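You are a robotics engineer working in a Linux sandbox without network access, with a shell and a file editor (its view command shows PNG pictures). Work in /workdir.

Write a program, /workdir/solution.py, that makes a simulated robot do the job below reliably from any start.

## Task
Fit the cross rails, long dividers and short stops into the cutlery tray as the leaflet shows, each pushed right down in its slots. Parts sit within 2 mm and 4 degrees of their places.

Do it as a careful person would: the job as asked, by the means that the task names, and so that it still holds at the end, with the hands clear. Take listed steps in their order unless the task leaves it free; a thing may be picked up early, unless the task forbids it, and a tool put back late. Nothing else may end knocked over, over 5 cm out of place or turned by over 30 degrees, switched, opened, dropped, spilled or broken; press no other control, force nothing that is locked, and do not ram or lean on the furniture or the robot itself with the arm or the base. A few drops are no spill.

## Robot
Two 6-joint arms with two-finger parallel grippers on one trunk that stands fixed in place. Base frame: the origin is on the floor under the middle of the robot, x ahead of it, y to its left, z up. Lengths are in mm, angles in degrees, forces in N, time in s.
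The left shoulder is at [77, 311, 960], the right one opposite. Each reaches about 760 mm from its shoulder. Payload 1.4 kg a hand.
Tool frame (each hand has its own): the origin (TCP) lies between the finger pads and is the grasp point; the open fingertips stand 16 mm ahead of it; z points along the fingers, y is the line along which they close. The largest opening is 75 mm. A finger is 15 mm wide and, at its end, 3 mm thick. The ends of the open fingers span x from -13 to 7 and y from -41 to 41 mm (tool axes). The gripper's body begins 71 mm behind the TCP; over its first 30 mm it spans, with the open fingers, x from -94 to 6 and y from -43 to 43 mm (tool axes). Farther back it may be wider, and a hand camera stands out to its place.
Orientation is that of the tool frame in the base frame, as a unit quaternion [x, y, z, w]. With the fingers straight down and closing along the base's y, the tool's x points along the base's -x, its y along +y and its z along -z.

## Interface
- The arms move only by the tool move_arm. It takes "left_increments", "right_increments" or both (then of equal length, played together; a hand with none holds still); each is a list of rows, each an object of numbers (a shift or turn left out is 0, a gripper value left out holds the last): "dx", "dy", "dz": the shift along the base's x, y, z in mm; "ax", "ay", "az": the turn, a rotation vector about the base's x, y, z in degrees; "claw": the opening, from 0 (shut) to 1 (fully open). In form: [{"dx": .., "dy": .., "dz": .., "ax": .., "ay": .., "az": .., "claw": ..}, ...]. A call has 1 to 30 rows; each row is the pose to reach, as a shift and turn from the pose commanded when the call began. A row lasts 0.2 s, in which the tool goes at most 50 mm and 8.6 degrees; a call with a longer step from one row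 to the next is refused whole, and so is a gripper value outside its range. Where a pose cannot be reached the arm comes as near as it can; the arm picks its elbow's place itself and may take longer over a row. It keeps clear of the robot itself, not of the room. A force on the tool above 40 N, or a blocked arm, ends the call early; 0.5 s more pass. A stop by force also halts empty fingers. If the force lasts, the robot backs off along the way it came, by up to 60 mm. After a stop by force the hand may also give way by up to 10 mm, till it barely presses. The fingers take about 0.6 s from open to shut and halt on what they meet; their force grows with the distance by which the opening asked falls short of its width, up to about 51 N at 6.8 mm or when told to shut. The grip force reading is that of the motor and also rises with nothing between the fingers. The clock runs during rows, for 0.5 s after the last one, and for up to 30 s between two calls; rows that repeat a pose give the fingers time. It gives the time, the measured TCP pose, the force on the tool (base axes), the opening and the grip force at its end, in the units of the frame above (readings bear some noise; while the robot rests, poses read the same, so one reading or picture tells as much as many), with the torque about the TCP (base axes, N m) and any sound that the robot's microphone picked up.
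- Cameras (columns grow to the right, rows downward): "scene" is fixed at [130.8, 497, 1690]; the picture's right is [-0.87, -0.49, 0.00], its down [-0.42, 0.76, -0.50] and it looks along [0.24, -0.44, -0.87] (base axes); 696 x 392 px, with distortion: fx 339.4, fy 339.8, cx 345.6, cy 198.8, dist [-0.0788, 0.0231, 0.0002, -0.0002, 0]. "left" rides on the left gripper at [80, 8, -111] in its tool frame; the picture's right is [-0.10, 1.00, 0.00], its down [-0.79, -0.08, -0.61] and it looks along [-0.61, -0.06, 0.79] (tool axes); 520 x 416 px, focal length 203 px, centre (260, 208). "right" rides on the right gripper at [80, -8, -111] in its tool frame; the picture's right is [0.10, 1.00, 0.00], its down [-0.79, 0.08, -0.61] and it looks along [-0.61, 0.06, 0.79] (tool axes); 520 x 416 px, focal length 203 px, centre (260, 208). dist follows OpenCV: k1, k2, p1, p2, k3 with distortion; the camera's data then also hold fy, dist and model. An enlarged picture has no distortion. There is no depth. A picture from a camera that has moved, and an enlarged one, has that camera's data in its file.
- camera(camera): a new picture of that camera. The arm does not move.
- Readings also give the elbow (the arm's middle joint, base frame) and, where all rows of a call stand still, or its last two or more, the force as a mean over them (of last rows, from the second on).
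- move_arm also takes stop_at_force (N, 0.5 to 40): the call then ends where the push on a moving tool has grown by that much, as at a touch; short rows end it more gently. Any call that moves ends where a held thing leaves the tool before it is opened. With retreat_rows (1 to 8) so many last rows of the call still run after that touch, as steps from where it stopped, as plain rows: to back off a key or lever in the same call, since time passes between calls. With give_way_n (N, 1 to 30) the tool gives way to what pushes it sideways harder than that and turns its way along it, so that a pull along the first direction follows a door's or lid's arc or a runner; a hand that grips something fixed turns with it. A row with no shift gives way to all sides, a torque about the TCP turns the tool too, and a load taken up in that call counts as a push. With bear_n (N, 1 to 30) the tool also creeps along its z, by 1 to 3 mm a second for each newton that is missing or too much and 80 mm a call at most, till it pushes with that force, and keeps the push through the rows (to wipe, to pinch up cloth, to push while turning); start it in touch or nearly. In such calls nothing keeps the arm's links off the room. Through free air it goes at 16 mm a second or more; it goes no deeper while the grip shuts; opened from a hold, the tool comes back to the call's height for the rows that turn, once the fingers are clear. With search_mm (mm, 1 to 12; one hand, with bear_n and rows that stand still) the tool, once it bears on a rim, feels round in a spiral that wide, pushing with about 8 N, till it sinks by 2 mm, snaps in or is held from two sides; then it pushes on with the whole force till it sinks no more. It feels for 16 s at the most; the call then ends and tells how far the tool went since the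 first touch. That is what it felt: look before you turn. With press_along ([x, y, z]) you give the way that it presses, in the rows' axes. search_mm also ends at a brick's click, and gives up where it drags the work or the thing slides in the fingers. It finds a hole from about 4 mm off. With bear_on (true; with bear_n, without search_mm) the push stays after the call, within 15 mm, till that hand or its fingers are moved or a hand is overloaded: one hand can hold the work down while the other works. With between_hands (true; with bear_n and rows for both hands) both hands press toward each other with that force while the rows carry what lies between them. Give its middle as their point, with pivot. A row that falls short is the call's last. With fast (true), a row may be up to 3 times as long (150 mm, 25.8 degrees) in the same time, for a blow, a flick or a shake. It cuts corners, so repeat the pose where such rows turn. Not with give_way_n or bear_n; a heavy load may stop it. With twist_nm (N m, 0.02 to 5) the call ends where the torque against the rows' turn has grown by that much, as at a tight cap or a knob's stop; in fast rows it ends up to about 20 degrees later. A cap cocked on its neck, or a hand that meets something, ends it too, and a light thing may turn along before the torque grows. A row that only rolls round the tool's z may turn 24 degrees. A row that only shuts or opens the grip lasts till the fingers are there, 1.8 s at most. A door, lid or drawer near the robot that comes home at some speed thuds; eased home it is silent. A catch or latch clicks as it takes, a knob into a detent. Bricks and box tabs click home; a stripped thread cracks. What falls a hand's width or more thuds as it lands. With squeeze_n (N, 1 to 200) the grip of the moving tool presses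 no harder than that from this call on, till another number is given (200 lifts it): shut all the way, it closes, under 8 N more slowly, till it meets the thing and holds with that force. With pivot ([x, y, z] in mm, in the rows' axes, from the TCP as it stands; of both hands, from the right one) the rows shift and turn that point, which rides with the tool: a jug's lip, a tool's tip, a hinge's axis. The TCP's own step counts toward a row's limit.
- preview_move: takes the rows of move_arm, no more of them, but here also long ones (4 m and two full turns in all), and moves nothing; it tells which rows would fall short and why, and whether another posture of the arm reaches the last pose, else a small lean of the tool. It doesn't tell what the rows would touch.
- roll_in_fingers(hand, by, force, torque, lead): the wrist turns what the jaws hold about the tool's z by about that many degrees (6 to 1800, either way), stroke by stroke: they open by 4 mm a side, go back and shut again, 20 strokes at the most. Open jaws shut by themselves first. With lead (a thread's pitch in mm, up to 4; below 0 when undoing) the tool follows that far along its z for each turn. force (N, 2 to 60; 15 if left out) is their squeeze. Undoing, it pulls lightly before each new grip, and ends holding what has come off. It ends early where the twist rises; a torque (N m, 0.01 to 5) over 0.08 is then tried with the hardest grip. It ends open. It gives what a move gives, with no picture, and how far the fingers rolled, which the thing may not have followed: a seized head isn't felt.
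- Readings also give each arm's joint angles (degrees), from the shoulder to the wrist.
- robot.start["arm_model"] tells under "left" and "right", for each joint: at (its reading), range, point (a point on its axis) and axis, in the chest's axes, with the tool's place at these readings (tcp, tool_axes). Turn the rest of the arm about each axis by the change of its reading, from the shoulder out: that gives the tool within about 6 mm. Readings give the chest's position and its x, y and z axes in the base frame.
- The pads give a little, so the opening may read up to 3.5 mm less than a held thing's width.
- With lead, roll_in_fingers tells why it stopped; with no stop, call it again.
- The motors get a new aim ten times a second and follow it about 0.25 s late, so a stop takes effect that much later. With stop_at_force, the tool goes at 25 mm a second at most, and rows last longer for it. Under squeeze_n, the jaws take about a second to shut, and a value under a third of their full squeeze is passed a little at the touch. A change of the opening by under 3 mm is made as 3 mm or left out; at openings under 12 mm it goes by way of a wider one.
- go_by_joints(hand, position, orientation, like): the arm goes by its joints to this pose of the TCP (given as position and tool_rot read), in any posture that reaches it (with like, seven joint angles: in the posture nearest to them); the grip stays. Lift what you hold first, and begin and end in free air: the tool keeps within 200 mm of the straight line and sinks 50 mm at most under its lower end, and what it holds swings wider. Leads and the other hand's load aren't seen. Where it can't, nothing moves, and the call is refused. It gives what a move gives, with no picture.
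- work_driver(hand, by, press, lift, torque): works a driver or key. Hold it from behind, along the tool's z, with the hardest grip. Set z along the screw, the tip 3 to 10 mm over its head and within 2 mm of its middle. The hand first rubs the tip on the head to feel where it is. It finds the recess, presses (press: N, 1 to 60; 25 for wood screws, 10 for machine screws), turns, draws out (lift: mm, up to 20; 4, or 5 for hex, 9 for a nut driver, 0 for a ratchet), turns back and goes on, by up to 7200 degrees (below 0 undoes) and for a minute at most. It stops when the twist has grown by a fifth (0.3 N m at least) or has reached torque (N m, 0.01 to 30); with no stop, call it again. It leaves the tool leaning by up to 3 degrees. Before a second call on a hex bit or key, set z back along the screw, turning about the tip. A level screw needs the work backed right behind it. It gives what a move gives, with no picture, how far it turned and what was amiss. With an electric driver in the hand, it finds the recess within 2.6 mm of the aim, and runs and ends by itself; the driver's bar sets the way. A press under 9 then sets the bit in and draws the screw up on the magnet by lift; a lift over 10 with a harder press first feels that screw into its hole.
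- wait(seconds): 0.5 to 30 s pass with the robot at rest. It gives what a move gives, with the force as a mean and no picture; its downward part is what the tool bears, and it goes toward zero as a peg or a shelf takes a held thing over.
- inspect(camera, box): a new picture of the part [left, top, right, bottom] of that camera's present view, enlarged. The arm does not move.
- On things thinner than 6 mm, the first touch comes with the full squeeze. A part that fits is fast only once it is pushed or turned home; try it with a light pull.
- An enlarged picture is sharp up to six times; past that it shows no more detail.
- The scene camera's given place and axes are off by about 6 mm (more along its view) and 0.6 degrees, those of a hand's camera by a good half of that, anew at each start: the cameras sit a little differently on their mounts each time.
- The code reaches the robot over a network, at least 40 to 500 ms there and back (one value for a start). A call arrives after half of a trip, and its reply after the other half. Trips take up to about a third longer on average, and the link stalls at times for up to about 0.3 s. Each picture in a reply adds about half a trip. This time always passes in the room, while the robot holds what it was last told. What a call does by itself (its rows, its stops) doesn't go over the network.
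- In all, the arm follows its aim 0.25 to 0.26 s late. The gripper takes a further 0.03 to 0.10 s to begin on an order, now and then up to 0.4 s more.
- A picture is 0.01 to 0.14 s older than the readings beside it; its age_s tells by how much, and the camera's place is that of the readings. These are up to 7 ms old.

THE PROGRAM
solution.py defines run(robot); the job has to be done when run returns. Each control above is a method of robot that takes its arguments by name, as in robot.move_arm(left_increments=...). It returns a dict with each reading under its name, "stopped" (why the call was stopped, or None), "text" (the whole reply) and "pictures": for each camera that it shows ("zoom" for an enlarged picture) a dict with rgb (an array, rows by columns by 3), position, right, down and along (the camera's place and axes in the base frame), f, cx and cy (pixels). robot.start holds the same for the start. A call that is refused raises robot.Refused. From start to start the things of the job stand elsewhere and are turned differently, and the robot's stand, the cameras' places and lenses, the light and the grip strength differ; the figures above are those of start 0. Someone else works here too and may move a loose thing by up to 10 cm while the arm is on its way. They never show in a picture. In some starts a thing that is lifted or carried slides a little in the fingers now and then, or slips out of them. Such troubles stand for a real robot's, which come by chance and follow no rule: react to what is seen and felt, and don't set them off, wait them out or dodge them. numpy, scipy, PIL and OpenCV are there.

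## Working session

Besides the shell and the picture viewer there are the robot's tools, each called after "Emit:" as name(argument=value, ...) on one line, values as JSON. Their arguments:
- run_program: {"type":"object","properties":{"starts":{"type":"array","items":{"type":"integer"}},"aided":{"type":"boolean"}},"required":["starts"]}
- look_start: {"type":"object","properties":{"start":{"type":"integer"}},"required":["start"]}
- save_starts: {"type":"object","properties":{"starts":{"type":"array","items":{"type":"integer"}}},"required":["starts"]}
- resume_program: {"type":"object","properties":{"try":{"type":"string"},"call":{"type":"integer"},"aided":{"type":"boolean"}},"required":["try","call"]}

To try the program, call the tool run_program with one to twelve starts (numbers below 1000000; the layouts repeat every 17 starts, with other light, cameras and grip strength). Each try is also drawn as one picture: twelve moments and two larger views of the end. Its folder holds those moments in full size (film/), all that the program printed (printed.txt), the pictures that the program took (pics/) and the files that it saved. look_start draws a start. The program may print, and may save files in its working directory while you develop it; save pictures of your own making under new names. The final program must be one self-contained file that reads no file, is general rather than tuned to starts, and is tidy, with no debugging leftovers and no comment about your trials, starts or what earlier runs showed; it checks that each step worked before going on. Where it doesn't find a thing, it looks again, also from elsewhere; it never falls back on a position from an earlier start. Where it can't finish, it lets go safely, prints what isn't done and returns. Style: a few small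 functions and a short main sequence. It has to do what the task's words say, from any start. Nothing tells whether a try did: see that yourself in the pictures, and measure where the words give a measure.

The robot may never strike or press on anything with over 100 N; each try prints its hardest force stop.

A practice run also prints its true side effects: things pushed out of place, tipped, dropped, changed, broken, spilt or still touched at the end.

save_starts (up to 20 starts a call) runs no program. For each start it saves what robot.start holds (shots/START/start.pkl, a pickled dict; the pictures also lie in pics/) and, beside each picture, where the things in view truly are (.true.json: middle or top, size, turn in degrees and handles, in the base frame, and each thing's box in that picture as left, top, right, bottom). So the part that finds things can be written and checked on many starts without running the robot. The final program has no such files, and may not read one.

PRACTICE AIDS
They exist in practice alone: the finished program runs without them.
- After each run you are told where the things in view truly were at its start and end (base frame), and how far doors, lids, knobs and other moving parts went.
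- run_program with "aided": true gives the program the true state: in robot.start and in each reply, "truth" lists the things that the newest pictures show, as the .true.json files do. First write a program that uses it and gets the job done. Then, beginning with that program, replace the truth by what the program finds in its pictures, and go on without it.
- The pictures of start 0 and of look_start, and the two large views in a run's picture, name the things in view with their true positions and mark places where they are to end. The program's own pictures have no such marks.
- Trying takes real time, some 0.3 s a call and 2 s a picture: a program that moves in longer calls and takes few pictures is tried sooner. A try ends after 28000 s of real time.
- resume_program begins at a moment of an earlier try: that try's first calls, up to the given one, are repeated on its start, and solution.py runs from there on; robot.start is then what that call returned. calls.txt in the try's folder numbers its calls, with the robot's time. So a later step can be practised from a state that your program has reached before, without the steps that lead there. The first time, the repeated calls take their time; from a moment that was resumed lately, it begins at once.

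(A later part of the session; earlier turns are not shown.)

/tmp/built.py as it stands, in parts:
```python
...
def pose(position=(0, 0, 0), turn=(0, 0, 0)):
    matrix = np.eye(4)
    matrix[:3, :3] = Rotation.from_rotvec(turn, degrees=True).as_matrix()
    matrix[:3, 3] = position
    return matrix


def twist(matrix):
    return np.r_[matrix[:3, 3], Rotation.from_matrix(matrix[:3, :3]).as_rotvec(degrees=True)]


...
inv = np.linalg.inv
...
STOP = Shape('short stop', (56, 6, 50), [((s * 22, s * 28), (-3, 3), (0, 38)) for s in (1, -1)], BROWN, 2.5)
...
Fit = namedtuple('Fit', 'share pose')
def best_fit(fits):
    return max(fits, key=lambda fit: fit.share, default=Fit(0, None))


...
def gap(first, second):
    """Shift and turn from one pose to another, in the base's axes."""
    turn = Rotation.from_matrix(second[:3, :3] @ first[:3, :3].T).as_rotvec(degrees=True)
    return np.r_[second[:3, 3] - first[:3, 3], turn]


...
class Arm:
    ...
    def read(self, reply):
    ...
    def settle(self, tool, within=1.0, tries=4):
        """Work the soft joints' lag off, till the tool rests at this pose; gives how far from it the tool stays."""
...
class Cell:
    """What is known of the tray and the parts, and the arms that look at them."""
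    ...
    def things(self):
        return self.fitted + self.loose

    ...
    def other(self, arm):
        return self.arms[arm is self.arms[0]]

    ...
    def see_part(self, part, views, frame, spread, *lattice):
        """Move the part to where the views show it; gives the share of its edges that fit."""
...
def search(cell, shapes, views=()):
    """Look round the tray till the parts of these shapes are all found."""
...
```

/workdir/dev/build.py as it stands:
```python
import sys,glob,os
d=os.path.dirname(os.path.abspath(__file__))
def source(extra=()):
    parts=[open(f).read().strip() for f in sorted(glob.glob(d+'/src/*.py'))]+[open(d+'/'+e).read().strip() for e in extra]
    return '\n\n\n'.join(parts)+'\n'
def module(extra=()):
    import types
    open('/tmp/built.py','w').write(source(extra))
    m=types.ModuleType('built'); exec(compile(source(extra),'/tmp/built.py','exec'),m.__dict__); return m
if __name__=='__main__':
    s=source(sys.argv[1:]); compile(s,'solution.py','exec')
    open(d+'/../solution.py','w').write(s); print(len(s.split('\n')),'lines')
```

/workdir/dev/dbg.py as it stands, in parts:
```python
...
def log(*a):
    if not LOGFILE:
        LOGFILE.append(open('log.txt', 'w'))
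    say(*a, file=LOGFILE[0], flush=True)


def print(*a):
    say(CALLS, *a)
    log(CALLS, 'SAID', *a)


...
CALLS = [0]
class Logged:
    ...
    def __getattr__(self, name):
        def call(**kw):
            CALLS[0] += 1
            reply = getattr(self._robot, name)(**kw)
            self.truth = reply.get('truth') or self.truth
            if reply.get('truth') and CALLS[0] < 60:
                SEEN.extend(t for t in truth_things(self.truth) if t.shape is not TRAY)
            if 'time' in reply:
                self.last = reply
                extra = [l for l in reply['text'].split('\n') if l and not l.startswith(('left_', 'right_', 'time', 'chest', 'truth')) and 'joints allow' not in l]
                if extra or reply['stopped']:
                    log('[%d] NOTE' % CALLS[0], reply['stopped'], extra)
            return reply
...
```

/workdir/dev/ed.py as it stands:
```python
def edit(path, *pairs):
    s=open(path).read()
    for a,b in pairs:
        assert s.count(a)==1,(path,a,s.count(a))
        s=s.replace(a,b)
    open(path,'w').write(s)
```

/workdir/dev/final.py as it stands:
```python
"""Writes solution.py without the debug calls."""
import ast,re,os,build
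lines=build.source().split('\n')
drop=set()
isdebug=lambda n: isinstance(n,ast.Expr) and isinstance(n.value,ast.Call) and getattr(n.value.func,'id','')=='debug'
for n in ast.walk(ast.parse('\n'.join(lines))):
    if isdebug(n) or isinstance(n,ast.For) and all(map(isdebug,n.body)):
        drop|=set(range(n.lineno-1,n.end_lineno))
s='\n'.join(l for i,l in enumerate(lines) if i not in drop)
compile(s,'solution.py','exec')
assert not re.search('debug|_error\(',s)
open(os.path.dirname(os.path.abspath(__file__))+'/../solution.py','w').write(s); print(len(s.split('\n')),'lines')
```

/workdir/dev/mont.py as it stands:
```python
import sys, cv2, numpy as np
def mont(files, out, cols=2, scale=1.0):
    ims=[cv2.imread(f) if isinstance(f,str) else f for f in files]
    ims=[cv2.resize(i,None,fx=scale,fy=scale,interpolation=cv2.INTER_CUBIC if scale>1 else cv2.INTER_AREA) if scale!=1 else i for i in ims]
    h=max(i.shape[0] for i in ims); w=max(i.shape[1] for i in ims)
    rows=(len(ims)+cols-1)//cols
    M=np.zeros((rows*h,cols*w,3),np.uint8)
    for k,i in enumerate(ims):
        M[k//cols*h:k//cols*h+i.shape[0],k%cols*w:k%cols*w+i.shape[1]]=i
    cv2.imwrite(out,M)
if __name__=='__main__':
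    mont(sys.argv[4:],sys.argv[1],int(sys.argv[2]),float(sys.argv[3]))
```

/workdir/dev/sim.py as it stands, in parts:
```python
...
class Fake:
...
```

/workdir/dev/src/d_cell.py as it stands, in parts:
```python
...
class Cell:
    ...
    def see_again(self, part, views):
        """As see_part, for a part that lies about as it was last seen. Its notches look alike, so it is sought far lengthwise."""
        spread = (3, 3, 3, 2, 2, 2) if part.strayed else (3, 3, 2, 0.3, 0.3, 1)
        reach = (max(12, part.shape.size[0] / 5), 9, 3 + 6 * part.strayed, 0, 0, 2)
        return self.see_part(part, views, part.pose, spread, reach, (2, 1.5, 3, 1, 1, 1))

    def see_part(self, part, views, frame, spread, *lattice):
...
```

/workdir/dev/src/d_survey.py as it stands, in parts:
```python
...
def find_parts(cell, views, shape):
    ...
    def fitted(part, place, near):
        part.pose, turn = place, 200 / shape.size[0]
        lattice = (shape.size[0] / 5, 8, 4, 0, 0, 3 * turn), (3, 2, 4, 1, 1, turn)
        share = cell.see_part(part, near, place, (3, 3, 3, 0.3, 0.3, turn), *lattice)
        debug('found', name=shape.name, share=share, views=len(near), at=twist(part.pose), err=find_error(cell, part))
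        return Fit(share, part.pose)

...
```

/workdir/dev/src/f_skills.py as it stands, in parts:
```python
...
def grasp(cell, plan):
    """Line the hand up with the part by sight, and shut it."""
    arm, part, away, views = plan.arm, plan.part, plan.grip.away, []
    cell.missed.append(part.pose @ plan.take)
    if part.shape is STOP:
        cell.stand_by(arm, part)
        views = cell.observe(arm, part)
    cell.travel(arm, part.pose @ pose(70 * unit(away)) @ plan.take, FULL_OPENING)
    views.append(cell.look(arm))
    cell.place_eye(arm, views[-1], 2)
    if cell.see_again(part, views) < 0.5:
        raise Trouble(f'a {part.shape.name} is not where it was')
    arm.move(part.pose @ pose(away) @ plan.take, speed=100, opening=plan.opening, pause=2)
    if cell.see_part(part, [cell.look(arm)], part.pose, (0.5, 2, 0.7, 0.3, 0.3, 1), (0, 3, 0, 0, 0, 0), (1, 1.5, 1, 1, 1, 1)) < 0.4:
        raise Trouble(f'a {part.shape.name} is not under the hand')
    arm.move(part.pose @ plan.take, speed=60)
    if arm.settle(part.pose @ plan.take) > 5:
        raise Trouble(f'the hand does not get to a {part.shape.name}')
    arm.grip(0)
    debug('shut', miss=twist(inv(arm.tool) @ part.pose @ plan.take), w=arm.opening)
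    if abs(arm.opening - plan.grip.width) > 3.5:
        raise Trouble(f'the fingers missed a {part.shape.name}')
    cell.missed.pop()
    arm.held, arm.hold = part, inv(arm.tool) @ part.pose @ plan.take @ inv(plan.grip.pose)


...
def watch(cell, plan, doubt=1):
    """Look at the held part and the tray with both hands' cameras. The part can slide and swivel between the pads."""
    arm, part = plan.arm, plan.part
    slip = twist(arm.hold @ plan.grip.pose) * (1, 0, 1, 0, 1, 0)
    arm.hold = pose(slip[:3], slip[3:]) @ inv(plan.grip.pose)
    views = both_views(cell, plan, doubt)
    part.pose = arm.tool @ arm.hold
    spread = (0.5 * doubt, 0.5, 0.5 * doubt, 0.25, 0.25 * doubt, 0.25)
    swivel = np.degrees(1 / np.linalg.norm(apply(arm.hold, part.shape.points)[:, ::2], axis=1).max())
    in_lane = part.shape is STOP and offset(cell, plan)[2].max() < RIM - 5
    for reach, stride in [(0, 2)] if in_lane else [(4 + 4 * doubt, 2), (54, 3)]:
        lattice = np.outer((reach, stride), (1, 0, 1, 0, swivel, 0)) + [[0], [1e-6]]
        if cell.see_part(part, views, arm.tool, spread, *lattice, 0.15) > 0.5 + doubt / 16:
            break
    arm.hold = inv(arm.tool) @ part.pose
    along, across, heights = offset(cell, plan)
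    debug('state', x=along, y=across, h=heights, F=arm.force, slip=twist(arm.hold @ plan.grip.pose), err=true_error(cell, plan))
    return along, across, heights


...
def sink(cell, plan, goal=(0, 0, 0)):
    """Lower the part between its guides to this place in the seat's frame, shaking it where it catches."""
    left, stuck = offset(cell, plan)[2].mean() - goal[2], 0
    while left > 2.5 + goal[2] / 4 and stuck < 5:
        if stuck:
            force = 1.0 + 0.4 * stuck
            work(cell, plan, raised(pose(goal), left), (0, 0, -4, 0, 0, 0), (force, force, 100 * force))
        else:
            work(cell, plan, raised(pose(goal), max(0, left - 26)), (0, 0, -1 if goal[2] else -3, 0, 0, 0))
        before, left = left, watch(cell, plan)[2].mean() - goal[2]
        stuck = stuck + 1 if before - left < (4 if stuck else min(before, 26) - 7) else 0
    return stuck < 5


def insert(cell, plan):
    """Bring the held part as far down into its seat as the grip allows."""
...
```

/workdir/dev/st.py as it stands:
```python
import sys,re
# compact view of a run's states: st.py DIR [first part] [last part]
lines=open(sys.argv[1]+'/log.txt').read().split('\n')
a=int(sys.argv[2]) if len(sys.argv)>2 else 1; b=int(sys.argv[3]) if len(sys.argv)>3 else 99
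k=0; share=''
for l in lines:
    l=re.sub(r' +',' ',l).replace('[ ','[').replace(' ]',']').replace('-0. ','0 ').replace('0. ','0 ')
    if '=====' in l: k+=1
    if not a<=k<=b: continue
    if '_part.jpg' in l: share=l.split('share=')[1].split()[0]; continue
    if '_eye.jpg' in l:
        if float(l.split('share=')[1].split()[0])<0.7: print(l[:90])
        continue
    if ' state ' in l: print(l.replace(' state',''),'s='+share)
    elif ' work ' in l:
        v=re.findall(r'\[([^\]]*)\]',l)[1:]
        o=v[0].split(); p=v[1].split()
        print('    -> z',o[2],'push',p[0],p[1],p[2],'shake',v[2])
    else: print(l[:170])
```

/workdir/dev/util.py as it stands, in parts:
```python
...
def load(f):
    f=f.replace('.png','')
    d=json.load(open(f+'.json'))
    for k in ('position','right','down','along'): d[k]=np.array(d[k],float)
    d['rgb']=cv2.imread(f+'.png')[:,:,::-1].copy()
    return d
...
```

```bash
cd /workdir/runs; mkdir -p /tmp/keep202; for i in $(seq 380 400); do cp 026_start202/pics/${i}_* /tmp/keep202/ 2>/dev/null; done; rm -rf 026_start202/pics; find 026_start202 -name 'd????*.jpg' -regex '.*/d[0-9][0-9][0-9][0-9].*' -delete; du -sh 026_start202; python3 ../dev/st.py 026_start200 1 2 | cut -c1-170 | head -70
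```

```text
131M	026_start202
[28] ===== name=cross rail arm=right cost=3.55 seat=[-90 0.] width=10.0 lean=20.0 giver=0
[37] SAID Trying again: the hand does not get to a cross rail.
[51] strays scores=[9996.4 9931.7 9845.2 9766.1 9727. 9715.6 9707.2 9646.7 9632.5 9572.6]
[51] stayed share=0.87 best=0.87
[51] d082_stray.jpg share=0.87 at=[0.1 -195.6 3.8 -0.5 0.1 -0.1] err=[0.3 -0.1 -1.2 0.5 0.]
[51] d083_stray.jpg share=0.87 at=[0.1 -195.6 3.8 -0.5 0.1 -0.1] err=[0.3 -0.1 -1.2 0.5 0.]
[51] d084_stray.jpg share=0.87 at=[0.1 -195.6 3.8 -0.5 0.1 -0.1] err=[0.3 -0.1 -1.2 0.5 0.]
[51] ===== name=cross rail arm=right cost=15.26 seat=[-90 0.] width=10.0 lean=20.0 giver=0
[59] shut miss=[-1.7 0 -2.1 0.1 -0.1 0.] w=9.1
[62] post tool=[368. 247.8 940.5] heading=-90.0 joints=[-4.6 15.3 100.6 74.2 47.1 -98.7] cost=9.22 options=21
[65] x=-4.4 y=[-3.8 -3.3] h=[75.1 62.7] F=[3. 2.7 -0.1] slip=[-1.4 0.1 -0.9 -0.1 2.4 0.] err=[0.5 0.2 0.9 4.] s=0.74
[68] x=4.05 y=[-1.3 0.4] h=[54.8 51.5] F=[0.1 1.3 -0.4] slip=[-1. 0 0.2 -0.1 2.8 0.1] err=[0.7 -0.2 -0.8 1.] s=0.82
[74] x=0.86 y=[0.7 0.5] h=[54.2 54.2] F=[-0.6 -0.6 0.1] slip=[-0.9 0 0.1 0 2.9 0.] err=[0.2 -0.6 -0.8 0.] s=0.86
    -> z 50 push 0 0 -3. shake 0 0 0
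[78] x=-0.67 y=[0.1 0.3] h=[48.1 46.5] F=[1.1 0.9 1.5] slip=[-1.1 0.1 0.5 -0.1 2.9 -0.] err=[0.1 -1.1 -0.7 0.] s=0.85
    -> z 47. push 1.5 0 -4. shake 0 1. 207.
[81] x=-0.11 y=[0 0.7] h=[38.2 31.5] F=[0.2 0 -0.3] slip=[-1.1 0.2 0.4 0 2.8 0.] err=[0.2 -0.2 -0.1 2.] s=0.86
    -> z 8.9 push 0 0 -3 shake 0 0 0
[84] x=-0.55 y=[-0.7 0.1] h=[6.5 1.4] F=[1.1 1.2 1.5] slip=[-1.4 -0.2 0.7 0.1 2.8 -0.1] err=[-0.3 -0.8 -1. 1.] s=0.86
    -> z 0 push 0 0 -3 shake 0 0 0
[87] x=-0.41 y=[-0.1 0.6] h=[1. -0.2] F=[0.1 0.3 1.6] slip=[-1.4 0.2 0.8 -0.1 2.7 -0.] err=[-0.3 -0.3 -0.6 0.] s=0.89
    -> z 0 push 0 0 -8 shake 0 0 0
[93] x=-0.26 y=[0.1 0.2] h=[-0.5 0.] home=0.98 err=[-0.3 -0.3 -0.3 0.] s=0.98
```

```bash
cd /workdir/runs; python3 ../dev/st.py 026_start205 3 4 | cut -c1-150 | head -90
```

```text
[107] ===== name=long divider arm=right cost=0.0 seat=[0 51.5] width=6.0 lean=0.0 giver=0
[117] shut miss=[-0.2 0.3 -0.3 -0.1 -0.1 0.] w=5.3
[120] post tool=[379.4 84.5 1028.5] heading=-90.0 joints=[20.4 1.3 96.8 58.4 46.3 -62.] cost=3.51 options=31
[123] x=6.13 y=[-2.4 -2.8] h=[69.4 74.4] F=[-0.4 -0.9 -0.9] slip=[-1.8 0.4 -0.4 0.2 -0.2 0.1] err=[46.7 0.1 0.9 1.] s=0.56
[129] x=5.65 y=[1. 0.6] h=[54.3 56.7] F=[0.3 -0.3 0.4] slip=[-1.9 0.4 -0.6 0.2 0.2 0.1] err=[46.4 0.3 0.5 0.] s=0.52
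[135] x=5.96 y=[1.1 0.4] h=[53.9 58.] F=[1.3 -0.9 -1.9] slip=[-1.9 0.4 -0.7 0.2 0.2 0.1] err=[46.6 0.2 0.9 1.] s=0.55
[141] x=5.78 y=[1.1 0.5] h=[53.6 57.4] F=[0.1 0 -0.8] slip=[-1.8 0.4 -0.6 0.2 0.2 0.2] err=[46.5 0.2 0.5 1.] s=0.54
    -> z 50 push 0 0 -3. shake 0 0 0
[145] x=5.79 y=[1. 0.7] h=[49.9 53.1] F=[0.7 -0.2 1.4] slip=[-1.8 0.5 -0.7 0.1 0.3 0.1] err=[46.5 0.2 0.5 1.] s=0.57
[148] x=6.0 y=[0 -0.7] h=[61.7 64.2] F=[0 0.3 -1.2] slip=[-2.1 0.4 -0.5 0.2 0.3 0.2] err=[46.8 0.2 0 0.] s=0.52
[154] x=5.62 y=[1. 0.6] h=[53.9 55.6] F=[1. -0.4 -0.3] slip=[-2. 0.5 -0.6 0.3 0.5 0.1] err=[47.5 0.2 -0.3 0.] s=0.53
[160] x=5.67 y=[1.2 1.] h=[53.7 57.3] F=[1.8 -0.2 -0.3] slip=[-1.8 0.4 -0.6 0.2 0.5 0.2] err=[46.4 0.5 0.5 1.] s=0.52
[166] x=5.72 y=[1.1 1.2] h=[53.7 57.4] F=[2.8 -0.6 -1.2] slip=[-1.9 0.4 -0.6 0.2 0.5 0.1] err=[47.4 -0.4 0.6 1.] s=0.52
    -> z 50 push 0 0 -3. shake 0 0 0
[170] x=5.67 y=[1.1 1.4] h=[50 52.4] F=[1.1 0.6 2.] slip=[-1.9 0.5 -0.7 0.3 0.6 0.1] err=[46.5 0.7 0.2 0.] s=0.56
[173] x=5.98 y=[0 0.6] h=[59.8 63.4] F=[1.1 0.1 -1.7] slip=[-2. 0.4 -0.6 0.2 0.6 0.2] err=[46.7 -0.2 0.6 0.] s=0.54
[179] x=5.91 y=[0.8 1.2] h=[54.6 57.2] F=[3. 0.4 1.1] slip=[-2.3 0.4 -0.5 0.2 0.8 0.1] err=[47.7 0.3 -0.1 1.] s=0.55
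[185] x=5.91 y=[0.7 1.1] h=[54.5 58.4] F=[2.7 0.5 0.] slip=[-2.2 0.4 -0.5 0.2 0.9 0.1] err=[47.6 0.3 0.5 1.] s=0.55
[191] x=5.7 y=[0.7 0.8] h=[54.5 58.5] F=[3.4 -0.8 0.8] slip=[-2. 0.4 -0.5 0.2 0.9 0.1] err=[47.4 0.1 0.5 1.] s=0.54
    -> z 50 push 0 0 -3. shake 0 0 0
[195] x=5.61 y=[1. 0.4] h=[49.8 51.] F=[1.3 -0.8 0.2] slip=[-2.1 0.5 -0.7 0.2 1.3 0.] err=[47.5 0.1 0.4 0.] s=0.56
[196] SAID Trying again: a long divider does not go into its slots.
[221] strays scores=[15576.1 15501.3 15457.6 15428.8 15359.7 15323.3 15286.2 15255.5 15210.6 14950.4]
[221] stayed share=0.92 best=0.92
[221] d267_stray.jpg share=0.92 at=[26.6 -275.9 4.7 -0.8 0.2 0.3] err=[-0.3 -0.5 -0.3 0.9 0.]
[221] d268_stray.jpg share=0.92 at=[26.6 -275.9 4.7 -0.8 0.2 0.3] err=[-0.3 -0.5 -0.3 0.9 0.]
[221] d269_stray.jpg share=0.92 at=[26.6 -275.9 4.7 -0.8 0.2 0.3] err=[-0.3 -0.5 -0.3 0.9 0.]
[221] ===== name=long divider arm=right cost=0.0 seat=[0 -51.5] width=6.0 lean=0.0 giver=0
[229] shut miss=[0 -0.1 -1.1 0 0.1 0.2] w=5.3
[232] post tool=[376.3 -45.4 981.] heading=-90.0 joints=[39.8 11.2 97.5 33.8 54.9 -39.7] cost=3.34 options=24
[235] x=-0.84 y=[-1.3 -1.8] h=[72.8 70.4] F=[-0.9 -0.9 0.] slip=[-0.6 0.4 -0.7 0.1 0.1 0.2] err=[0.4 0 -0.4 0.] s=0.69
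[242] x=0.65 y=[-0.1 -0.5] h=[52.9 53.5] F=[-0.8 -0.6 -1.7] slip=[-0.4 0.5 -0.1 0.1 -0.1 0.2] err=[-0.4 0.2 -0.8 0.] s=0.72
    -> z 50 push 0 0 -3. shake 0 0 0
[246] x=-0.27 y=[-0.9 -0.6] h=[49.3 47.6] F=[0.5 0.1 -0.1] slip=[-0.4 0.5 0 0.1 -0.2 0.2] err=[-0.1 -0.1 -0.5 0.] s=0.73
    -> z 47. push 0.7 0 -3. shake 0 1. 0.
[249] x=-0.34 y=[-0.1 -0.2] h=[46.4 40.7] F=[-1. -0.2 -0.9] slip=[-0.5 0.5 0 0.1 -0.2 0.2] err=[0.2 0.4 -0.4 1.] s=0.75
    -> z 17.6 push 0 0 -3 shake 0 0 0
[252] x=-1.84 y=[-0.1 -0.6] h=[17.3 15.2] F=[0.2 -0.1 0.9] slip=[-0.6 0.4 -0.4 0.2 -0.2 0.2] err=[0.3 0.1 -0.8 1.] s=0.83
    -> z 0 push 0 0 -3 shake 0 0 0
[255] x=-0.68 y=[0.3 -0.5] h=[0.6 -0.1] F=[-0.1 0 2.2] slip=[-0.6 0.3 -0.7 0.2 -0.3 0.2] err=[0.4 0.3 -0.7 0.] s=0.83
    -> z 0 push 0 0 -8 shake 0 0 0
[261] x=-0.2 y=[0.5 -0.2] h=[0.3 0.2] home=0.96 err=[0.8 0.7 0.2 0.] s=0.96
```

```bash
cd /workdir/runs; grep "found name=long" 026_start205/log.txt | cut -c1-200; awk '/^\[1(0[7-9]|1[0-9]|2[0-3])\]/' 026_start205/log.txt | cut -c1-200; echo; awk '/^\[(2[89]|3[0-9])\]/' 026_start200/log.txt | grep -v "peak\|found" | tail -12 | cut -c1-200; grep "found name=cross" 026_start200/log.txt | cut -c1-200
```

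```text
[27] found name=long divider share=0.68 views=1 at=[ 449.6 -461.6  743.6   -0.2    0.     0.7] err=[36.9 62.   3.6 -0.2  0.  -1. ]
[27] found name=long divider share=0.69 views=1 at=[ 449.  -461.9  742.7   -0.    -0.6 -179.3] err=[ 36.4  61.6   2.7   0.    0.6 179. ]
[27] found name=long divider share=0.88 views=1 at=[ 374.2 -421.7  744.2    0.1   -0.     0.7] err=[ 0.9 -0.6 -0.8  0.1 -0.  -0. ]
[27] found name=long divider share=0.9 views=1 at=[ 377.6 -421.8  740.9    0.1    0.4 -179. ] err=[   4.3   -0.7   -4.1    0.1    0.4 -179.7]
[27] found name=long divider share=0.56 views=1 at=[ 481.  -523.5  743.4   -0.1   -0.     1.7] err=[66.5 -0.8  3.4 -0.1 -0.   0. ]
[27] found name=long divider share=0.61 views=1 at=[ 456.8 -525.6  739.     0.1   -0.3 -178.3] err=[  42.2   -2.2   -0.9    0.1   -0.3 -179.9]
[27] found name=long divider share=0.4 views=2 at=[375.  -63.  744.    0.    0.   -0.8] err=[  6.  358.1  -1.    0.    0.   -1.5]
[27] found name=long divider share=0.0 views=0 at=[ 288.  -513.   744.     0.     0.    -6.4] err=[-86.3 -50.8  -1.    0.    0.   -7.1]
[32] found name=long divider share=0.67 views=2 at=[ 410.  -528.1  746.7    0.1   -0.1    3.4] err=[-4.6 -3.3  6.7  0.1 -0.1  1.8]
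[32] found name=long divider share=0.68 views=2 at=[ 409.4 -521.9  757.6    0.3   -0.3 -178.1] err=[  -5.     2.9   17.6    0.3   -0.3 -179.7]
[107] d106_eye.jpg share=0.94 moved=[-0.2 -0.7 -0.9  0.  -0.1  0.1]
[107] d107_part.jpg share=0.93 moved=[-0.2  0.1 -0.  -0.   0.1 -0. ]
[107] d108_part.jpg share=0.93 moved=[-0.2  0.1 -0.  -0.   0.1 -0. ]
[107] state x=-0.18 y=[0.1 0. ] h=[ 0.1 -0.1] home=0.93 err=[-0.2  0.1 -0.   0. ]
[107] ===== name=long divider arm=right cost=0.0 seat=[ 0.  51.5] width=6.0 lean=0.0 giver=0
[110] d109_eye.jpg share=0.97 moved=[ 4.3  2.7 -1.2  0.7  0.1  0.5]
[110] d110_part.jpg share=0.81 moved=[-27.4   1.5   2.4   0.2   0.    0.3]
[112] d111_part.jpg share=0.83 moved=[ 0.1 -0.1  0.1  0.1 -0.   0. ]
[117] shut miss=[-0.2  0.3 -0.3 -0.1 -0.1  0. ] w=5.3
[120] post tool=[ 379.4   84.5 1028.5] heading=-90.0 joints=[ 20.4   1.3  96.8  58.4  46.3 -62. ] cost=3.51 options=31
[122] d112_eye.jpg share=0.85 moved=[-1.9  0.  -3.   0.1 -0.   0.1]
[123] d113_eye.jpg share=0.95 moved=[ 3.5 -0.6 -1.7 -0.  -0.1 -0. ]
[123] d114_part.jpg share=0.56 moved=[-1.6  0.4 -0.   0.1 -0.1  0.1]
[123] d115_part.jpg share=0.56 moved=[-1.6  0.4 -0.   0.1 -0.1  0.1]
[123] d116_part.jpg share=0.56 moved=[-0.1 -0.   0.   0.1  0.   0. ]
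[123] d117_part.jpg share=0.56 moved=[-0.1 -0.   0.   0.1  0.   0. ]
[123] state x=6.13 y=[-2.4 -2.8] h=[69.4 74.4] F=[-0.4 -0.9 -0.9] slip=[-1.8  0.4 -0.4  0.2 -0.2  0.1] err=[46.7  0.1  0.9  1. ]

[28] d036_part.jpg share=0.89 moved=[-1.3 -0.8  1.4  0.   0.  -1.2]
[28] d037_part.jpg share=0.78 moved=[-1.6 -0.2  1.6  0.1  0.  -1.1]
[28] d038_part.jpg share=0.78 moved=[-1.6 -0.2  1.6  0.1  0.  -1.1]
[28] d039_part.jpg share=0.85 moved=[-1.6  0.1  0.6  0.   0.  -1.1]
[28] d040_part.jpg share=0.85 moved=[-1.6  0.1  0.6  0.   0.  -1.1]
[28] d041_part.jpg share=0.82 moved=[-2.   0.7  0.1 -0.  -0.  -1.1]
[28] d042_part.jpg share=0.82 moved=[-2.   0.7  0.1 -0.  -0.  -1.1]
[28] ===== name=cross rail arm=right cost=3.55 seat=[-90.   0.] width=10.0 lean=20.0 giver=0
[30] d043_eye.jpg share=0.9 moved=[-0.7  2.8  1.7 -0.2 -0.1  0.3]
[30] d044_part.jpg share=0.84 moved=[-1.1 -1.3  2.8 -0.  -0.   0.2]
[32] d045_part.jpg share=0.85 moved=[-0.  -0.6  0.3  0.  -0.1 -0. ]
[37] SAID Trying again: the hand does not get to a cross rail.
[28] found name=cross rail share=0.92 views=2 at=[544.9  44.2 744.1   0.    0.   49.4] err=[ 0.3 -0.4 -0.9  0.   0.  -0. ]
[28] found name=cross rail share=0.92 views=2 at=[514.3  70.3 744.3  -0.2  -0.   49.3] err=[ 0.2  0.2 -0.7 -0.2  0.1 -0.1]
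```

```bash
cd /workdir/dev; cat data.py; cat > /tmp/t15.py <<'E'
import sys,time,pickle; sys.path[:0]=['/tmp','/workdir/dev']
import numpy as np,cv2,build,data,os
os.chdir('/tmp')
V=build.module(['dbg.py'])
V.debug=lambda tag,*a,**k: None
print([n for n in dir(data) if not n.startswith('_')])
E
python3 /tmp/t15.py
```

```text
import pickle,glob,json,re,numpy as np,cv2
def pics(run):
    return sorted(glob.glob(run+'/pics/*.png'))
def load(V,run,n):
    """the view of debug picture n, with its things"""
    D=load.cache.get(run) or load.cache.setdefault(run,pickle.load(open(run+'/dump.pkl','rb')))
    d=D[n]
    calls=[int(l.split()[0]) for l in open(run+'/calls.txt') if l.split()[-1] in('camera','inspect')]
    f=pics(run)[calls.index(d['call'])+len(pics(run))-len(calls)]
    j=json.load(open(f[:-4]+'.json'))
    rgb=cv2.imread(f)[:,:,::-1]
    v=V.View(dict(rgb=rgb,f=j['f'],cx=j['cx'],cy=j['cy']),d['eye'])
    v.free=np.unpackbits(d['free'])[:v.free.size].reshape(v.free.shape).copy()
    S={s.name:s for s in (V.TRAY,V.RAIL,V.DIVIDER,V.STOP)}
    things=[V.Thing(S[n],p) for n,p in d['things']]
    return v,things,[things[i] for i in d['movers']]
load.cache={}
['cv2', 'glob', 'json', 'load', 'np', 'pickle', 'pics', 're']
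```

```bash
cd /workdir/dev; cat > /tmp/t15.py <<'E'
import sys,time,pickle; sys.path[:0]=['/tmp','/workdir/dev']
import numpy as np,cv2,build,data,os
os.chdir('/tmp')
V=build.module(['dbg.py'])
V.debug=lambda tag,*a,**k: None
class R: pass
r=R(); r.start=pickle.load(open('/workdir/shots/1/start.pkl','rb'))
run='/workdir/runs/026_start205'
def cell_of(things):
    cell=V.Cell(r); cell.tray=things[0]; cell.loose=things[1:]; return cell
for ns in ([110],[116,117]):
    L=[data.load(V,run,n) for n in ns]
    views=[l[0] for l in L]; things,part=L[0][1],L[0][2][0]
    cell=cell_of(things); p0=part.pose
    for dx in (0,-46):
        part.pose=p0@V.pose((dx,0,0))
        print(ns,dx,'local',round(cell.see_part(part,views,part.pose,(3,3,2,.3,.3,1)),2),np.round(V.twist(V.inv(p0)@part.pose),1))
    for div in (5,3):
      for dx in (0,27):
        part.pose=p0@V.pose((dx,0,0)); t=time.time()
        s=cell.see_part(part,views,part.pose,(3,3,2,.3,.3,1),(287/div,9,3,0,0,2),(2,1.5,3,1,1,1))
        print(ns,'from',dx,'wide',div,round(s,2),np.round(V.twist(V.inv(p0)@part.pose),1),round(time.time()-t,1))
E
python3 /tmp/t15.py; python3 mont.py /tmp/m.png 2 0.7 ../runs/026_start205/d110_part.jpg ../runs/026_start205/d111_part.jpg ../runs/026_start205/d116_part.jpg ../runs/026_start205/d117_part.jpg
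```

```text
[110] 0 local 0.81 [ 0.1  0.  -0.1  0.   0.  -0. ]
[110] -46 local 0.93 [-44.9   0.   -0.1   0.    0.   -0. ]
[110] from 0 wide 5 0.81 [ 0.1  0.  -0.1  0.   0.  -0. ] 0.3
[110] from 27 wide 5 0.77 [ 2.7  0.1 -3.1  0.   0.  -0. ] 0.2
[110] from 0 wide 3 0.81 [ 0.1  0.  -0.1  0.   0.  -0. ] 0.4
[110] from 27 wide 3 0.95 [-47.1  -0.    2.8   0.2   0.1  -0. ] 0.4
[116, 117] 0 local 0.56 [ 0. -0. -0. -0.  0. -0.]
[116, 117] -46 local 0.72 [-46.4   0.    0.2  -0.1   0.1   0.1]
[116, 117] from 0 wide 5 0.56 [ 0. -0. -0. -0.  0. -0.] 0.3
[116, 117] from 27 wide 5 0.45 [28. -0. -0. -0. -0. -0.] 0.3
[116, 117] from 0 wide 3 0.56 [ 0. -0. -0. -0.  0. -0.] 0.6
[116, 117] from 27 wide 3 0.45 [28. -0. -0. -0. -0. -0.] 0.5
```

View /tmp/m.png

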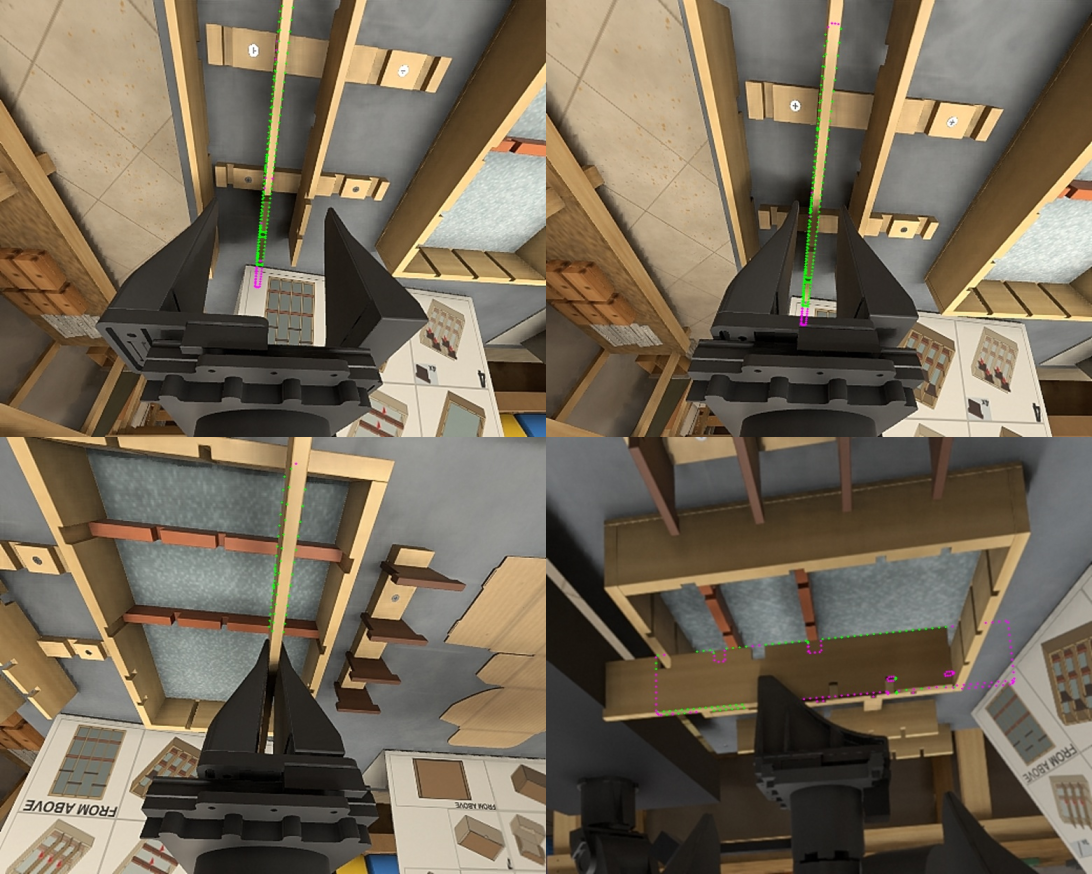

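```bash
cd /workdir/dev; cat > /tmp/t16.py <<'E'
import sys,time,pickle,re; sys.path[:0]=['/tmp','/workdir/dev']
import numpy as np,cv2,build,data,os
os.chdir('/tmp')
V=build.module(['dbg.py'])
V.debug=lambda tag,*a,**k: None
class R: pass
r=R(); r.start=pickle.load(open('/workdir/shots/1/start.pkl','rb'))
cell=V.Cell(r)
for run in sys.argv[1:]:
    run='/workdir/runs/'+run
    L=open(run+'/log.txt').read().split('\n'); cases=[]
    for i,l in enumerate(L):
        if '=====' in l and 'stop' not in l:
            rest=L[i+1:i+30]
            p=[k for k,x in enumerate(rest) if '_part.jpg' in x]
            num=lambda x:int(re.search(r'd(\d+)_',x).group(1))
            cases.append(('grasp',[num(rest[p[0]])]))
            s=[k for k,x in enumerate(rest) if ' state ' in x]
            if s and '_part' in rest[s[0]-2]: cases.append(('watch',[num(rest[s[0]-2]),num(rest[s[0]-1])]))
    out=[]
    for tag,ns in cases:
        try: D=[data.load(V,run,n) for n in ns]
        except Exception as e: continue
        views=[l[0] for l in D]; things,part=D[0][1],D[0][2][0]
        cell.tray=things[0]; cell.loose=things[1:]; p0=part.pose; res=[]; t=time.time()
        n=int(part.shape.size[0]/24)
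        for dx in 8*np.arange(-n,n+1):
            part.pose=p0@V.pose((dx,0,0))
            s=cell.see_part(part,views,part.pose,(3,1,1,.3,.3,.3)); res.append((s,V.twist(V.inv(p0)@part.pose)[0]))
        here=res[n][0]; other=max(x for x in res if abs(x[1])>6)
        out.append('%s%s %.2f/%.2f@%.0f'%(tag[0],part.shape.name.split()[1][0],here,other[0],other[1]))
    print(run[-8:],'  '.join(out),'t%.1f'%(time.time()-t),flush=True)
E
python3 /tmp/t16.py 026_start200 026_start201 026_start203 026_start204 026_start205 026_start206 > /tmp/a.txt 2>&1 & python3 /tmp/t16.py 026_start207 026_start208 026_start209 026_start210 026_start211 > /tmp/b.txt 2>&1; wait; cat /tmp/a.txt /tmp/b.txt
```

```text
start200 gr 0.83/0.66@-51  gr 0.82/0.72@-9  wr 0.76/0.64@-7  gr 0.85/0.71@-51  gr 0.90/0.82@55  wr 0.85/0.57@-54  gd 0.92/0.80@-46  wd 0.87/0.68@-7  gd 0.90/0.78@-46  wd 0.92/0.70@-45  gd 0.90/0.76@-46  wd 0.95/0.65@-8 t0.7
start201 gr 0.92/0.85@-51  wr 0.77/0.55@16  gr 0.91/0.89@-51  wr 0.84/0.60@51  gd 0.96/0.92@24  wd 0.85/0.66@-79  gd 0.91/0.76@-47  wd 0.93/0.67@-45  gd 0.96/0.89@-46  wd 0.90/0.63@7 t0.8
start203 gr 0.82/0.72@-51  wr 0.83/0.63@8  gr 0.92/0.79@-24  wr 0.83/0.60@7  gd 0.91/0.89@-46  wd 0.87/0.68@-14  gd 0.93/0.85@-24  wd 0.90/0.70@-9  gd 0.86/0.80@-46  wd 0.80/0.60@6 t0.8
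start204 gr 0.94/0.83@-51  wr 0.80/0.55@-8  gr 0.92/0.89@-51  wr 0.84/0.63@51  gd 0.93/0.90@15  wd 0.85/0.63@-80  gd 0.85/0.85@-47  wd 0.86/0.71@-45  gd 0.94/0.90@-46  wd 0.88/0.66@-45 t0.7
start205 gr 0.90/0.78@9  wr 0.86/0.61@8  gr 0.84/0.75@-52  wr 0.80/0.59@-15  gd 0.81/0.93@-45  wd 0.56/0.67@-47  gd 0.98/0.88@-8  wd 0.69/0.55@6  gd 0.92/0.85@-46  wd 0.75/0.62@-7  gd 0.95/0.86@8  wd 0.80/0.52@7 t0.7
start206 gr 0.87/0.75@-51  wr 0.87/0.58@-7  gr 0.85/0.73@-51  wr 0.74/0.51@7  gd 0.89/0.81@8  wd 0.82/0.58@-80  gd 0.89/0.83@8  wd 0.91/0.66@-8  gd 1.00/0.90@-46  wd 0.85/0.58@-45 t0.7
start207 gr 0.73/0.58@-51  wr 0.70/0.54@-9  gr 0.81/0.62@-51  wr 0.86/0.65@8  gd 0.91/0.83@7  wd 0.84/0.67@-16  gd 0.80/0.64@46  wd 0.88/0.62@-46  gd 0.80/0.69@55  wd 0.76/0.56@7 t0.7
start208 gr 0.94/0.88@-51  wr 0.85/0.61@-7  gr 0.98/0.97@-51  wr 0.80/0.63@51  gd 0.92/0.90@-43  wd 0.86/0.66@-80  gd 0.93/0.78@-47  wd 0.86/0.66@-14  gd 0.99/0.95@-46  wd 0.89/0.64@6 t0.7
start209 gr 0.82/0.69@-52  wr 0.80/0.57@-8  gr 0.86/0.81@-51  wr 0.74/0.53@7  gd 0.93/0.86@-65  wd 0.74/0.53@-13  gd 0.91/0.83@-46  wd 0.87/0.68@-7  gd 0.94/0.85@-46  wd 0.74/0.60@-80 t0.7
start210 gr 0.85/0.69@9  wr 0.81/0.59@-15  gr 0.78/0.70@-51  wr 0.84/0.64@-8  gd 0.95/0.88@-9  wd 0.83/0.63@-8  gd 0.96/0.85@-46  wd 0.86/0.56@7  gd 0.99/0.88@-9  wd 0.83/0.59@7 t0.7
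start211 gr 0.90/0.78@-51  wr 0.82/0.59@-6  gr 0.97/0.95@-51  wr 0.68/0.54@52  gd 0.90/0.85@-47  wd 0.81/0.59@-79  gd 0.95/0.87@6  wd 0.82/0.60@-86  gd 0.93/0.81@-62  wd 0.90/0.66@-10 t0.7
```

```bash
cd /workdir/dev; cat > /tmp/t17.py <<'E'
import sys,pickle; sys.path[:0]=['/workdir/dev']
import numpy as np,build
V=build.module([])
np.set_printoptions(precision=1,suppress=True,linewidth=200)
L=pickle.load(open('/workdir/runs/%s/log.pkl'%sys.argv[1],'rb'))
a,b=int(sys.argv[2]),int(sys.argv[3])
for call,side,before,aims,reading,joints,force,opening in L:
    if a<=call<=b: print(call,side,len(aims),'aim',aims[-1][:3,3],'read',reading[:3,3],'lag',V.gap(reading,aims[-1]),'q',joints,'F',force,round(opening,1))
E
python3 /tmp/t17.py 026_start200 29 39;  python3 /tmp/t17.py 026_start200 52 60
```

```text
29 right 17 aim [516.   11.7 836.8] read [514.7  13.8 838.6] lag [ 1.3 -2.1 -1.8 -0.1  0.2 -0.1] q [33.6 62.1 42.8 53.7 84.  -9.8] F [-5.3 -3.3 -1.7] 74.9
31 right 6 aim [516.8   7.1 796.6] read [516.9   8.7 799.9] lag [-0.1 -1.6 -3.3  0.1  0.4  0. ] q [ 33.   63.   49.9  45.7  83.9 -10.2] F [-0.2  0.8  0.5] 32.5
33 right 5 aim [516.9   6.7 767.3] read [517.8   7.9 771.8] lag [-0.9 -1.2 -4.5  0.1  0.3  0.2] q [ 32.8  65.2  52.1  41.4  83.7 -10.2] F [0.8 0.6 0.8] 32.5
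34 right 2 aim [515.8   6.3 764.8] read [514.9   6.9 765.3] lag [ 0.9 -0.6 -0.5 -0.  -0.1  0.1] q [ 32.8  65.3  53.4  40.4  83.1 -10.4] F [ 2.3  1.7 -0.5] 32.5
35 right 2 aim [517.    6.6 767.6] read [515.1   7.  765.3] lag [ 1.9 -0.4  2.3 -0.  -0.2  0.1] q [ 32.8  65.3  53.5  40.2  83.3 -10.4] F [ 1.   0.3 -0.5] 32.5
36 right 2 aim [518.1   6.9 770.3] read [515.2   6.6 765.9] lag [ 2.9  0.3  4.4 -0.  -0.4  0.1] q [ 32.8  65.2  53.6  40.3  83.3 -10.4] F [-0.1 -0.1  0.4] 32.5
37 right 2 aim [519.1   7.5 772.6] read [519.    8.2 773. ] lag [ 0.1 -0.7 -0.4 -0.2  0.   0.2] q [ 32.8  65.2  52.   41.3  83.5 -10.5] F [2.6 0.7 0. ] 32.5
38 right 1 aim [519.1   7.4 770.8] read [518.3   8.7 772.6] lag [ 0.8 -1.3 -1.8  0.   0.1 -0.1] q [ 32.8  65.1  52.2  41.2  83.5 -10.5] F [ 0.5  0.7 -0.3] 32.5
39 right 4 aim [519.1   7.4 770.8] read [518.4   8.5 772.4] lag [ 0.7 -1.1 -1.6  0.1  0.1  0. ] q [ 32.8  65.3  51.9  41.4  83.6 -10.4] F [-0.1 -1.1  0. ] 32.5
52 left 21 aim [288.5 418.3 990. ] read [289.1 416.8 988.9] lag [-0.6  1.5  1.1  0.3  0.1  0.3] q [-22.6   6.   96.4  78.3  90.9 -23.2] F [-0.9 -0.5 -0.3] 74.9
53 right 26 aim [515.4  11.4 837.9] read [516.2  10.1 840.7] lag [-0.8  1.3 -2.8 -0.1  0.4  0.7] q [33.3 61.3 43.9 53.2 84.6 -9.7] F [-1.4 -0.1 -0.3] 74.9
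55 right 5 aim [514.2   9.6 798.1] read [514.8  10.4 801.9] lag [-0.6 -0.8 -3.8 -0.6  0.   0.5] q [ 33.5  62.3  50.9  45.2  84.8 -10. ] F [1.3 0.5 0.4] 32.2
57 right 5 aim [514.8   8.8 768. ] read [515.4  10.  772.4] lag [-0.6 -1.2 -4.4 -0.3 -0.1  0.2] q [ 33.5  64.8  52.7  41.1  84.9 -10.4] F [-0.7  0.6  0.9] 32.2
58 right 2 aim [514.3   8.1 765.3] read [514.5   9.8 768.1] lag [-0.2 -1.7 -2.8 -0.3  0.1  0.1] q [ 33.7  64.7  54.1  39.8  85.2 -10.4] F [ 4.7  3.4 -1.9] 32.2
59 right 4 aim [514.3   8.1 765.3] read [514.3   8.5 766.5] lag [ 0.  -0.4 -1.2 -0.2 -0.2  0.2] q [ 33.5  64.9  54.1  39.8  85.1 -10.4] F [ 0.9  0.1 -0.5] 9.1
60 right 4 aim [514.1   7.6 784.5] read [511.8   4.6 776.1] lag [ 2.3  3.   8.4  0.6 -0.9  0.2] q [ 33.4  64.2  52.8  42.9  85.2 -10.7] F [-1.4 -0.6 -2.1] 9.1
```

```bash
cd /workdir/dev; python3 - <<'E'
from ed import edit
edit('src/d_cell.py',('''        """As see_part, for a part that lies about as it was last seen. Its notches look alike, so it is sought far lengthwise."""
        spread = (3, 3, 3, 2, 2, 2) if part.strayed else (3, 3, 2, 0.3, 0.3, 1)
        reach = (max(12, part.shape.size[0] / 5), 9, 3 + 6 * part.strayed, 0, 0, 2)
        return self.see_part(part, views, part.pose, spread, reach, (2, 1.5, 3, 1, 1, 1))
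''','''        """As see_part, for a part that lies about as it was last seen."""
        spread = (3, 3, 3, 2, 2, 2) if part.strayed else (3, 3, 2, 0.3, 0.3, 1)
        self.see_part(part, views, part.pose, spread, (12, 9, 3 + 6 * part.strayed, 0, 0, 2), (2, 1.5, 3, 1, 1, 1))
        return self.see_lengthwise(part, views)

    def see_lengthwise(self, part, views):
        """As see_part, from places all along the part's own line: its notches look alike."""
        start, count, fits = part.pose, int(part.shape.size[0] / 24), []
        for shift in range(-count, count + 1):
            part.pose = start @ pose((8 * shift, 0, 0))
            share = self.see_part(part, views, part.pose, (3, 1, 1, 0.3, 0.3, 0.3))
            fits.append(Fit(share - 0.04 * bool(shift), part.pose))
        share, part.pose = best_fit(fits)
        return share
'''))
edit('src/d_survey.py',('''        share = cell.see_part(part, near, place, (3, 3, 3, 0.3, 0.3, turn), *lattice)
''','''        share = cell.see_part(part, near, place, (3, 3, 3, 0.3, 0.3, turn), *lattice)
        share = cell.see_lengthwise(part, near) if share > 0.4 else share
'''))
edit('src/f_skills.py',('''    if arm.settle(part.pose @ plan.take) > 5:
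''','''    if all(arm.settle(part.pose @ plan.take) > limit for limit in (3, 5)):
'''),
('''    for reach, stride in [(0, 2)] if in_lane else [(4 + 4 * doubt, 2), (54, 3)]:
        lattice = np.outer((reach, stride), (1, 0, 1, 0, swivel, 0)) + [[0], [1e-6]]
        if cell.see_part(part, views, arm.tool, spread, *lattice, 0.15) > 0.5 + doubt / 16:
            break
''','''    for reach, stride in [(0, 2), (6, 2)] if in_lane else [(4 + 4 * doubt, 2), (36, 3)]:
        lattice = np.outer((reach, stride), (1, 0, 1, 0, swivel, 0)) + [[0], [1e-6]]
        share = cell.see_part(part, views, arm.tool, spread, *lattice, 0.15)
        if share > 0.5 + doubt / 16:
            break
    if 0.4 < share < 0.5 + doubt / 16 and part.shape is not STOP:
        cell.see_lengthwise(part, views)
'''),
('''    while left > 2.5 + goal[2] / 4 and stuck < 5:
        if stuck:
''','''    for _ in range(12):
        if left < 2.5 + goal[2] / 4 or stuck == 5:
            break
        if stuck:
'''),
('''(4 if stuck else min(before, 26) - 7) else 0
    return stuck < 5
''','''(4 if stuck else np.clip(before - 7, 0.5, 19)) else 0
    return left < 2.5 + goal[2] / 4
'''))
s=open('dbg.py').read()
s+='''

_lengthwise = Cell.see_lengthwise
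_debug = debug


def quiet_lengthwise(self, part, views):
    global debug
    before, debug = part.pose, lambda *a, **k: None
    try:
        share = _lengthwise(self, part, views)
    finally:
        debug = _debug
    debug('lengthwise', share=share, moved=twist(inv(before) @ part.pose))
    return share


Cell.see_lengthwise = quiet_lengthwise
'''
s=s.replace("            CALLS[0] += 1\n","            CALLS[0] += 1\n            if CALLS[0] > 1500:\n                raise SystemExit('too many calls')\n")
open('dbg.py','w').write(s)
E
cat > /tmp/t18.py <<'E'
import sys,time,pickle,re,glob,json; sys.path[:0]=['/tmp','/workdir/dev']
import numpy as np,cv2,build,data,os
os.chdir('/tmp')
print(sorted(os.listdir('/tmp/keep202'))[:6])
E
python3 /tmp/t18.py; python3 mont.py /tmp/m.png 2 0.7 ../runs/026_start202/d332_part.jpg ../runs/026_start202/d333_part.jpg ../runs/026_start202/d336_part.jpg ../runs/026_start202/d337_part.jpg
```

```text
['380_left.json', '380_left.png', '384_zoom.json', '384_zoom.png', '385_left.json', '385_left.png']
```

View /tmp/m.png

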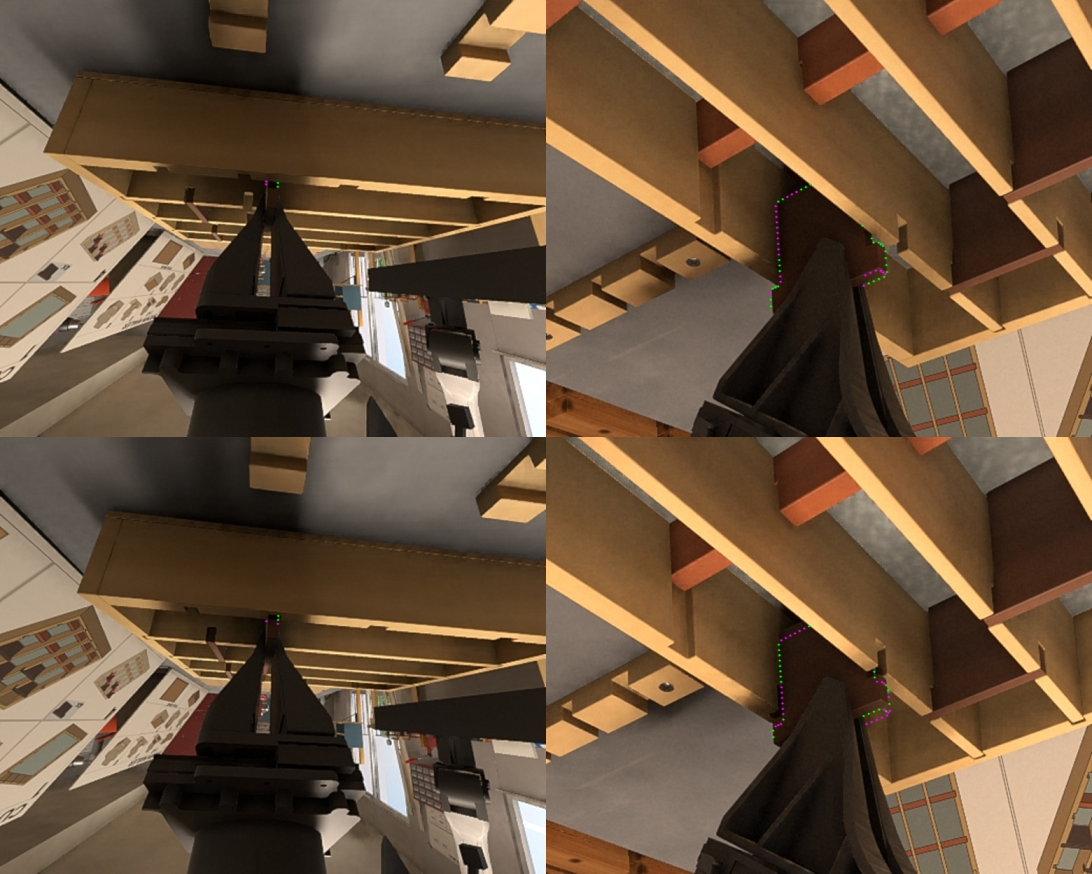

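```bash
cd /workdir/dev; python3 - <<'E'
from ed import edit
edit('src/f_skills.py',("[(0, 2), (6, 2)] if in_lane","[(0, 2)] if in_lane"))
E
sed -i "s/re.search('debug|_error\\\\(',s)/re.search(r'debug|_error\\\\(',s)/" final.py; (timeout 570 python3 sim.py 0 dbg.py full.py 2>&1 | tail -5) & (timeout 570 python3 - <<'E' 2>&1 | tail -5
import sys,os; sys.path.insert(0,'/workdir/dev')
import build,sim,types
os.makedirs('/tmp/sim2',exist_ok=True); os.chdir('/tmp/sim2')
os.system('cd /workdir/dev; python3 final.py')
V=types.ModuleType('s'); exec(open('/workdir/solution.py').read(),V.__dict__); V.run(sim.Fake(V,13))
E
); wait; cp ../solution.py /workdir/dev/final_v1.txt
```

```text
[243] Trying again: the fingers missed a short stop.
[398] All nine parts are seated.
Trying again: the fingers missed a short stop.
Trying again: the fingers missed a short stop.
Trying again: the fingers missed a short stop.
Trying again: the fingers missed a short stop.
All nine parts are seated.
```

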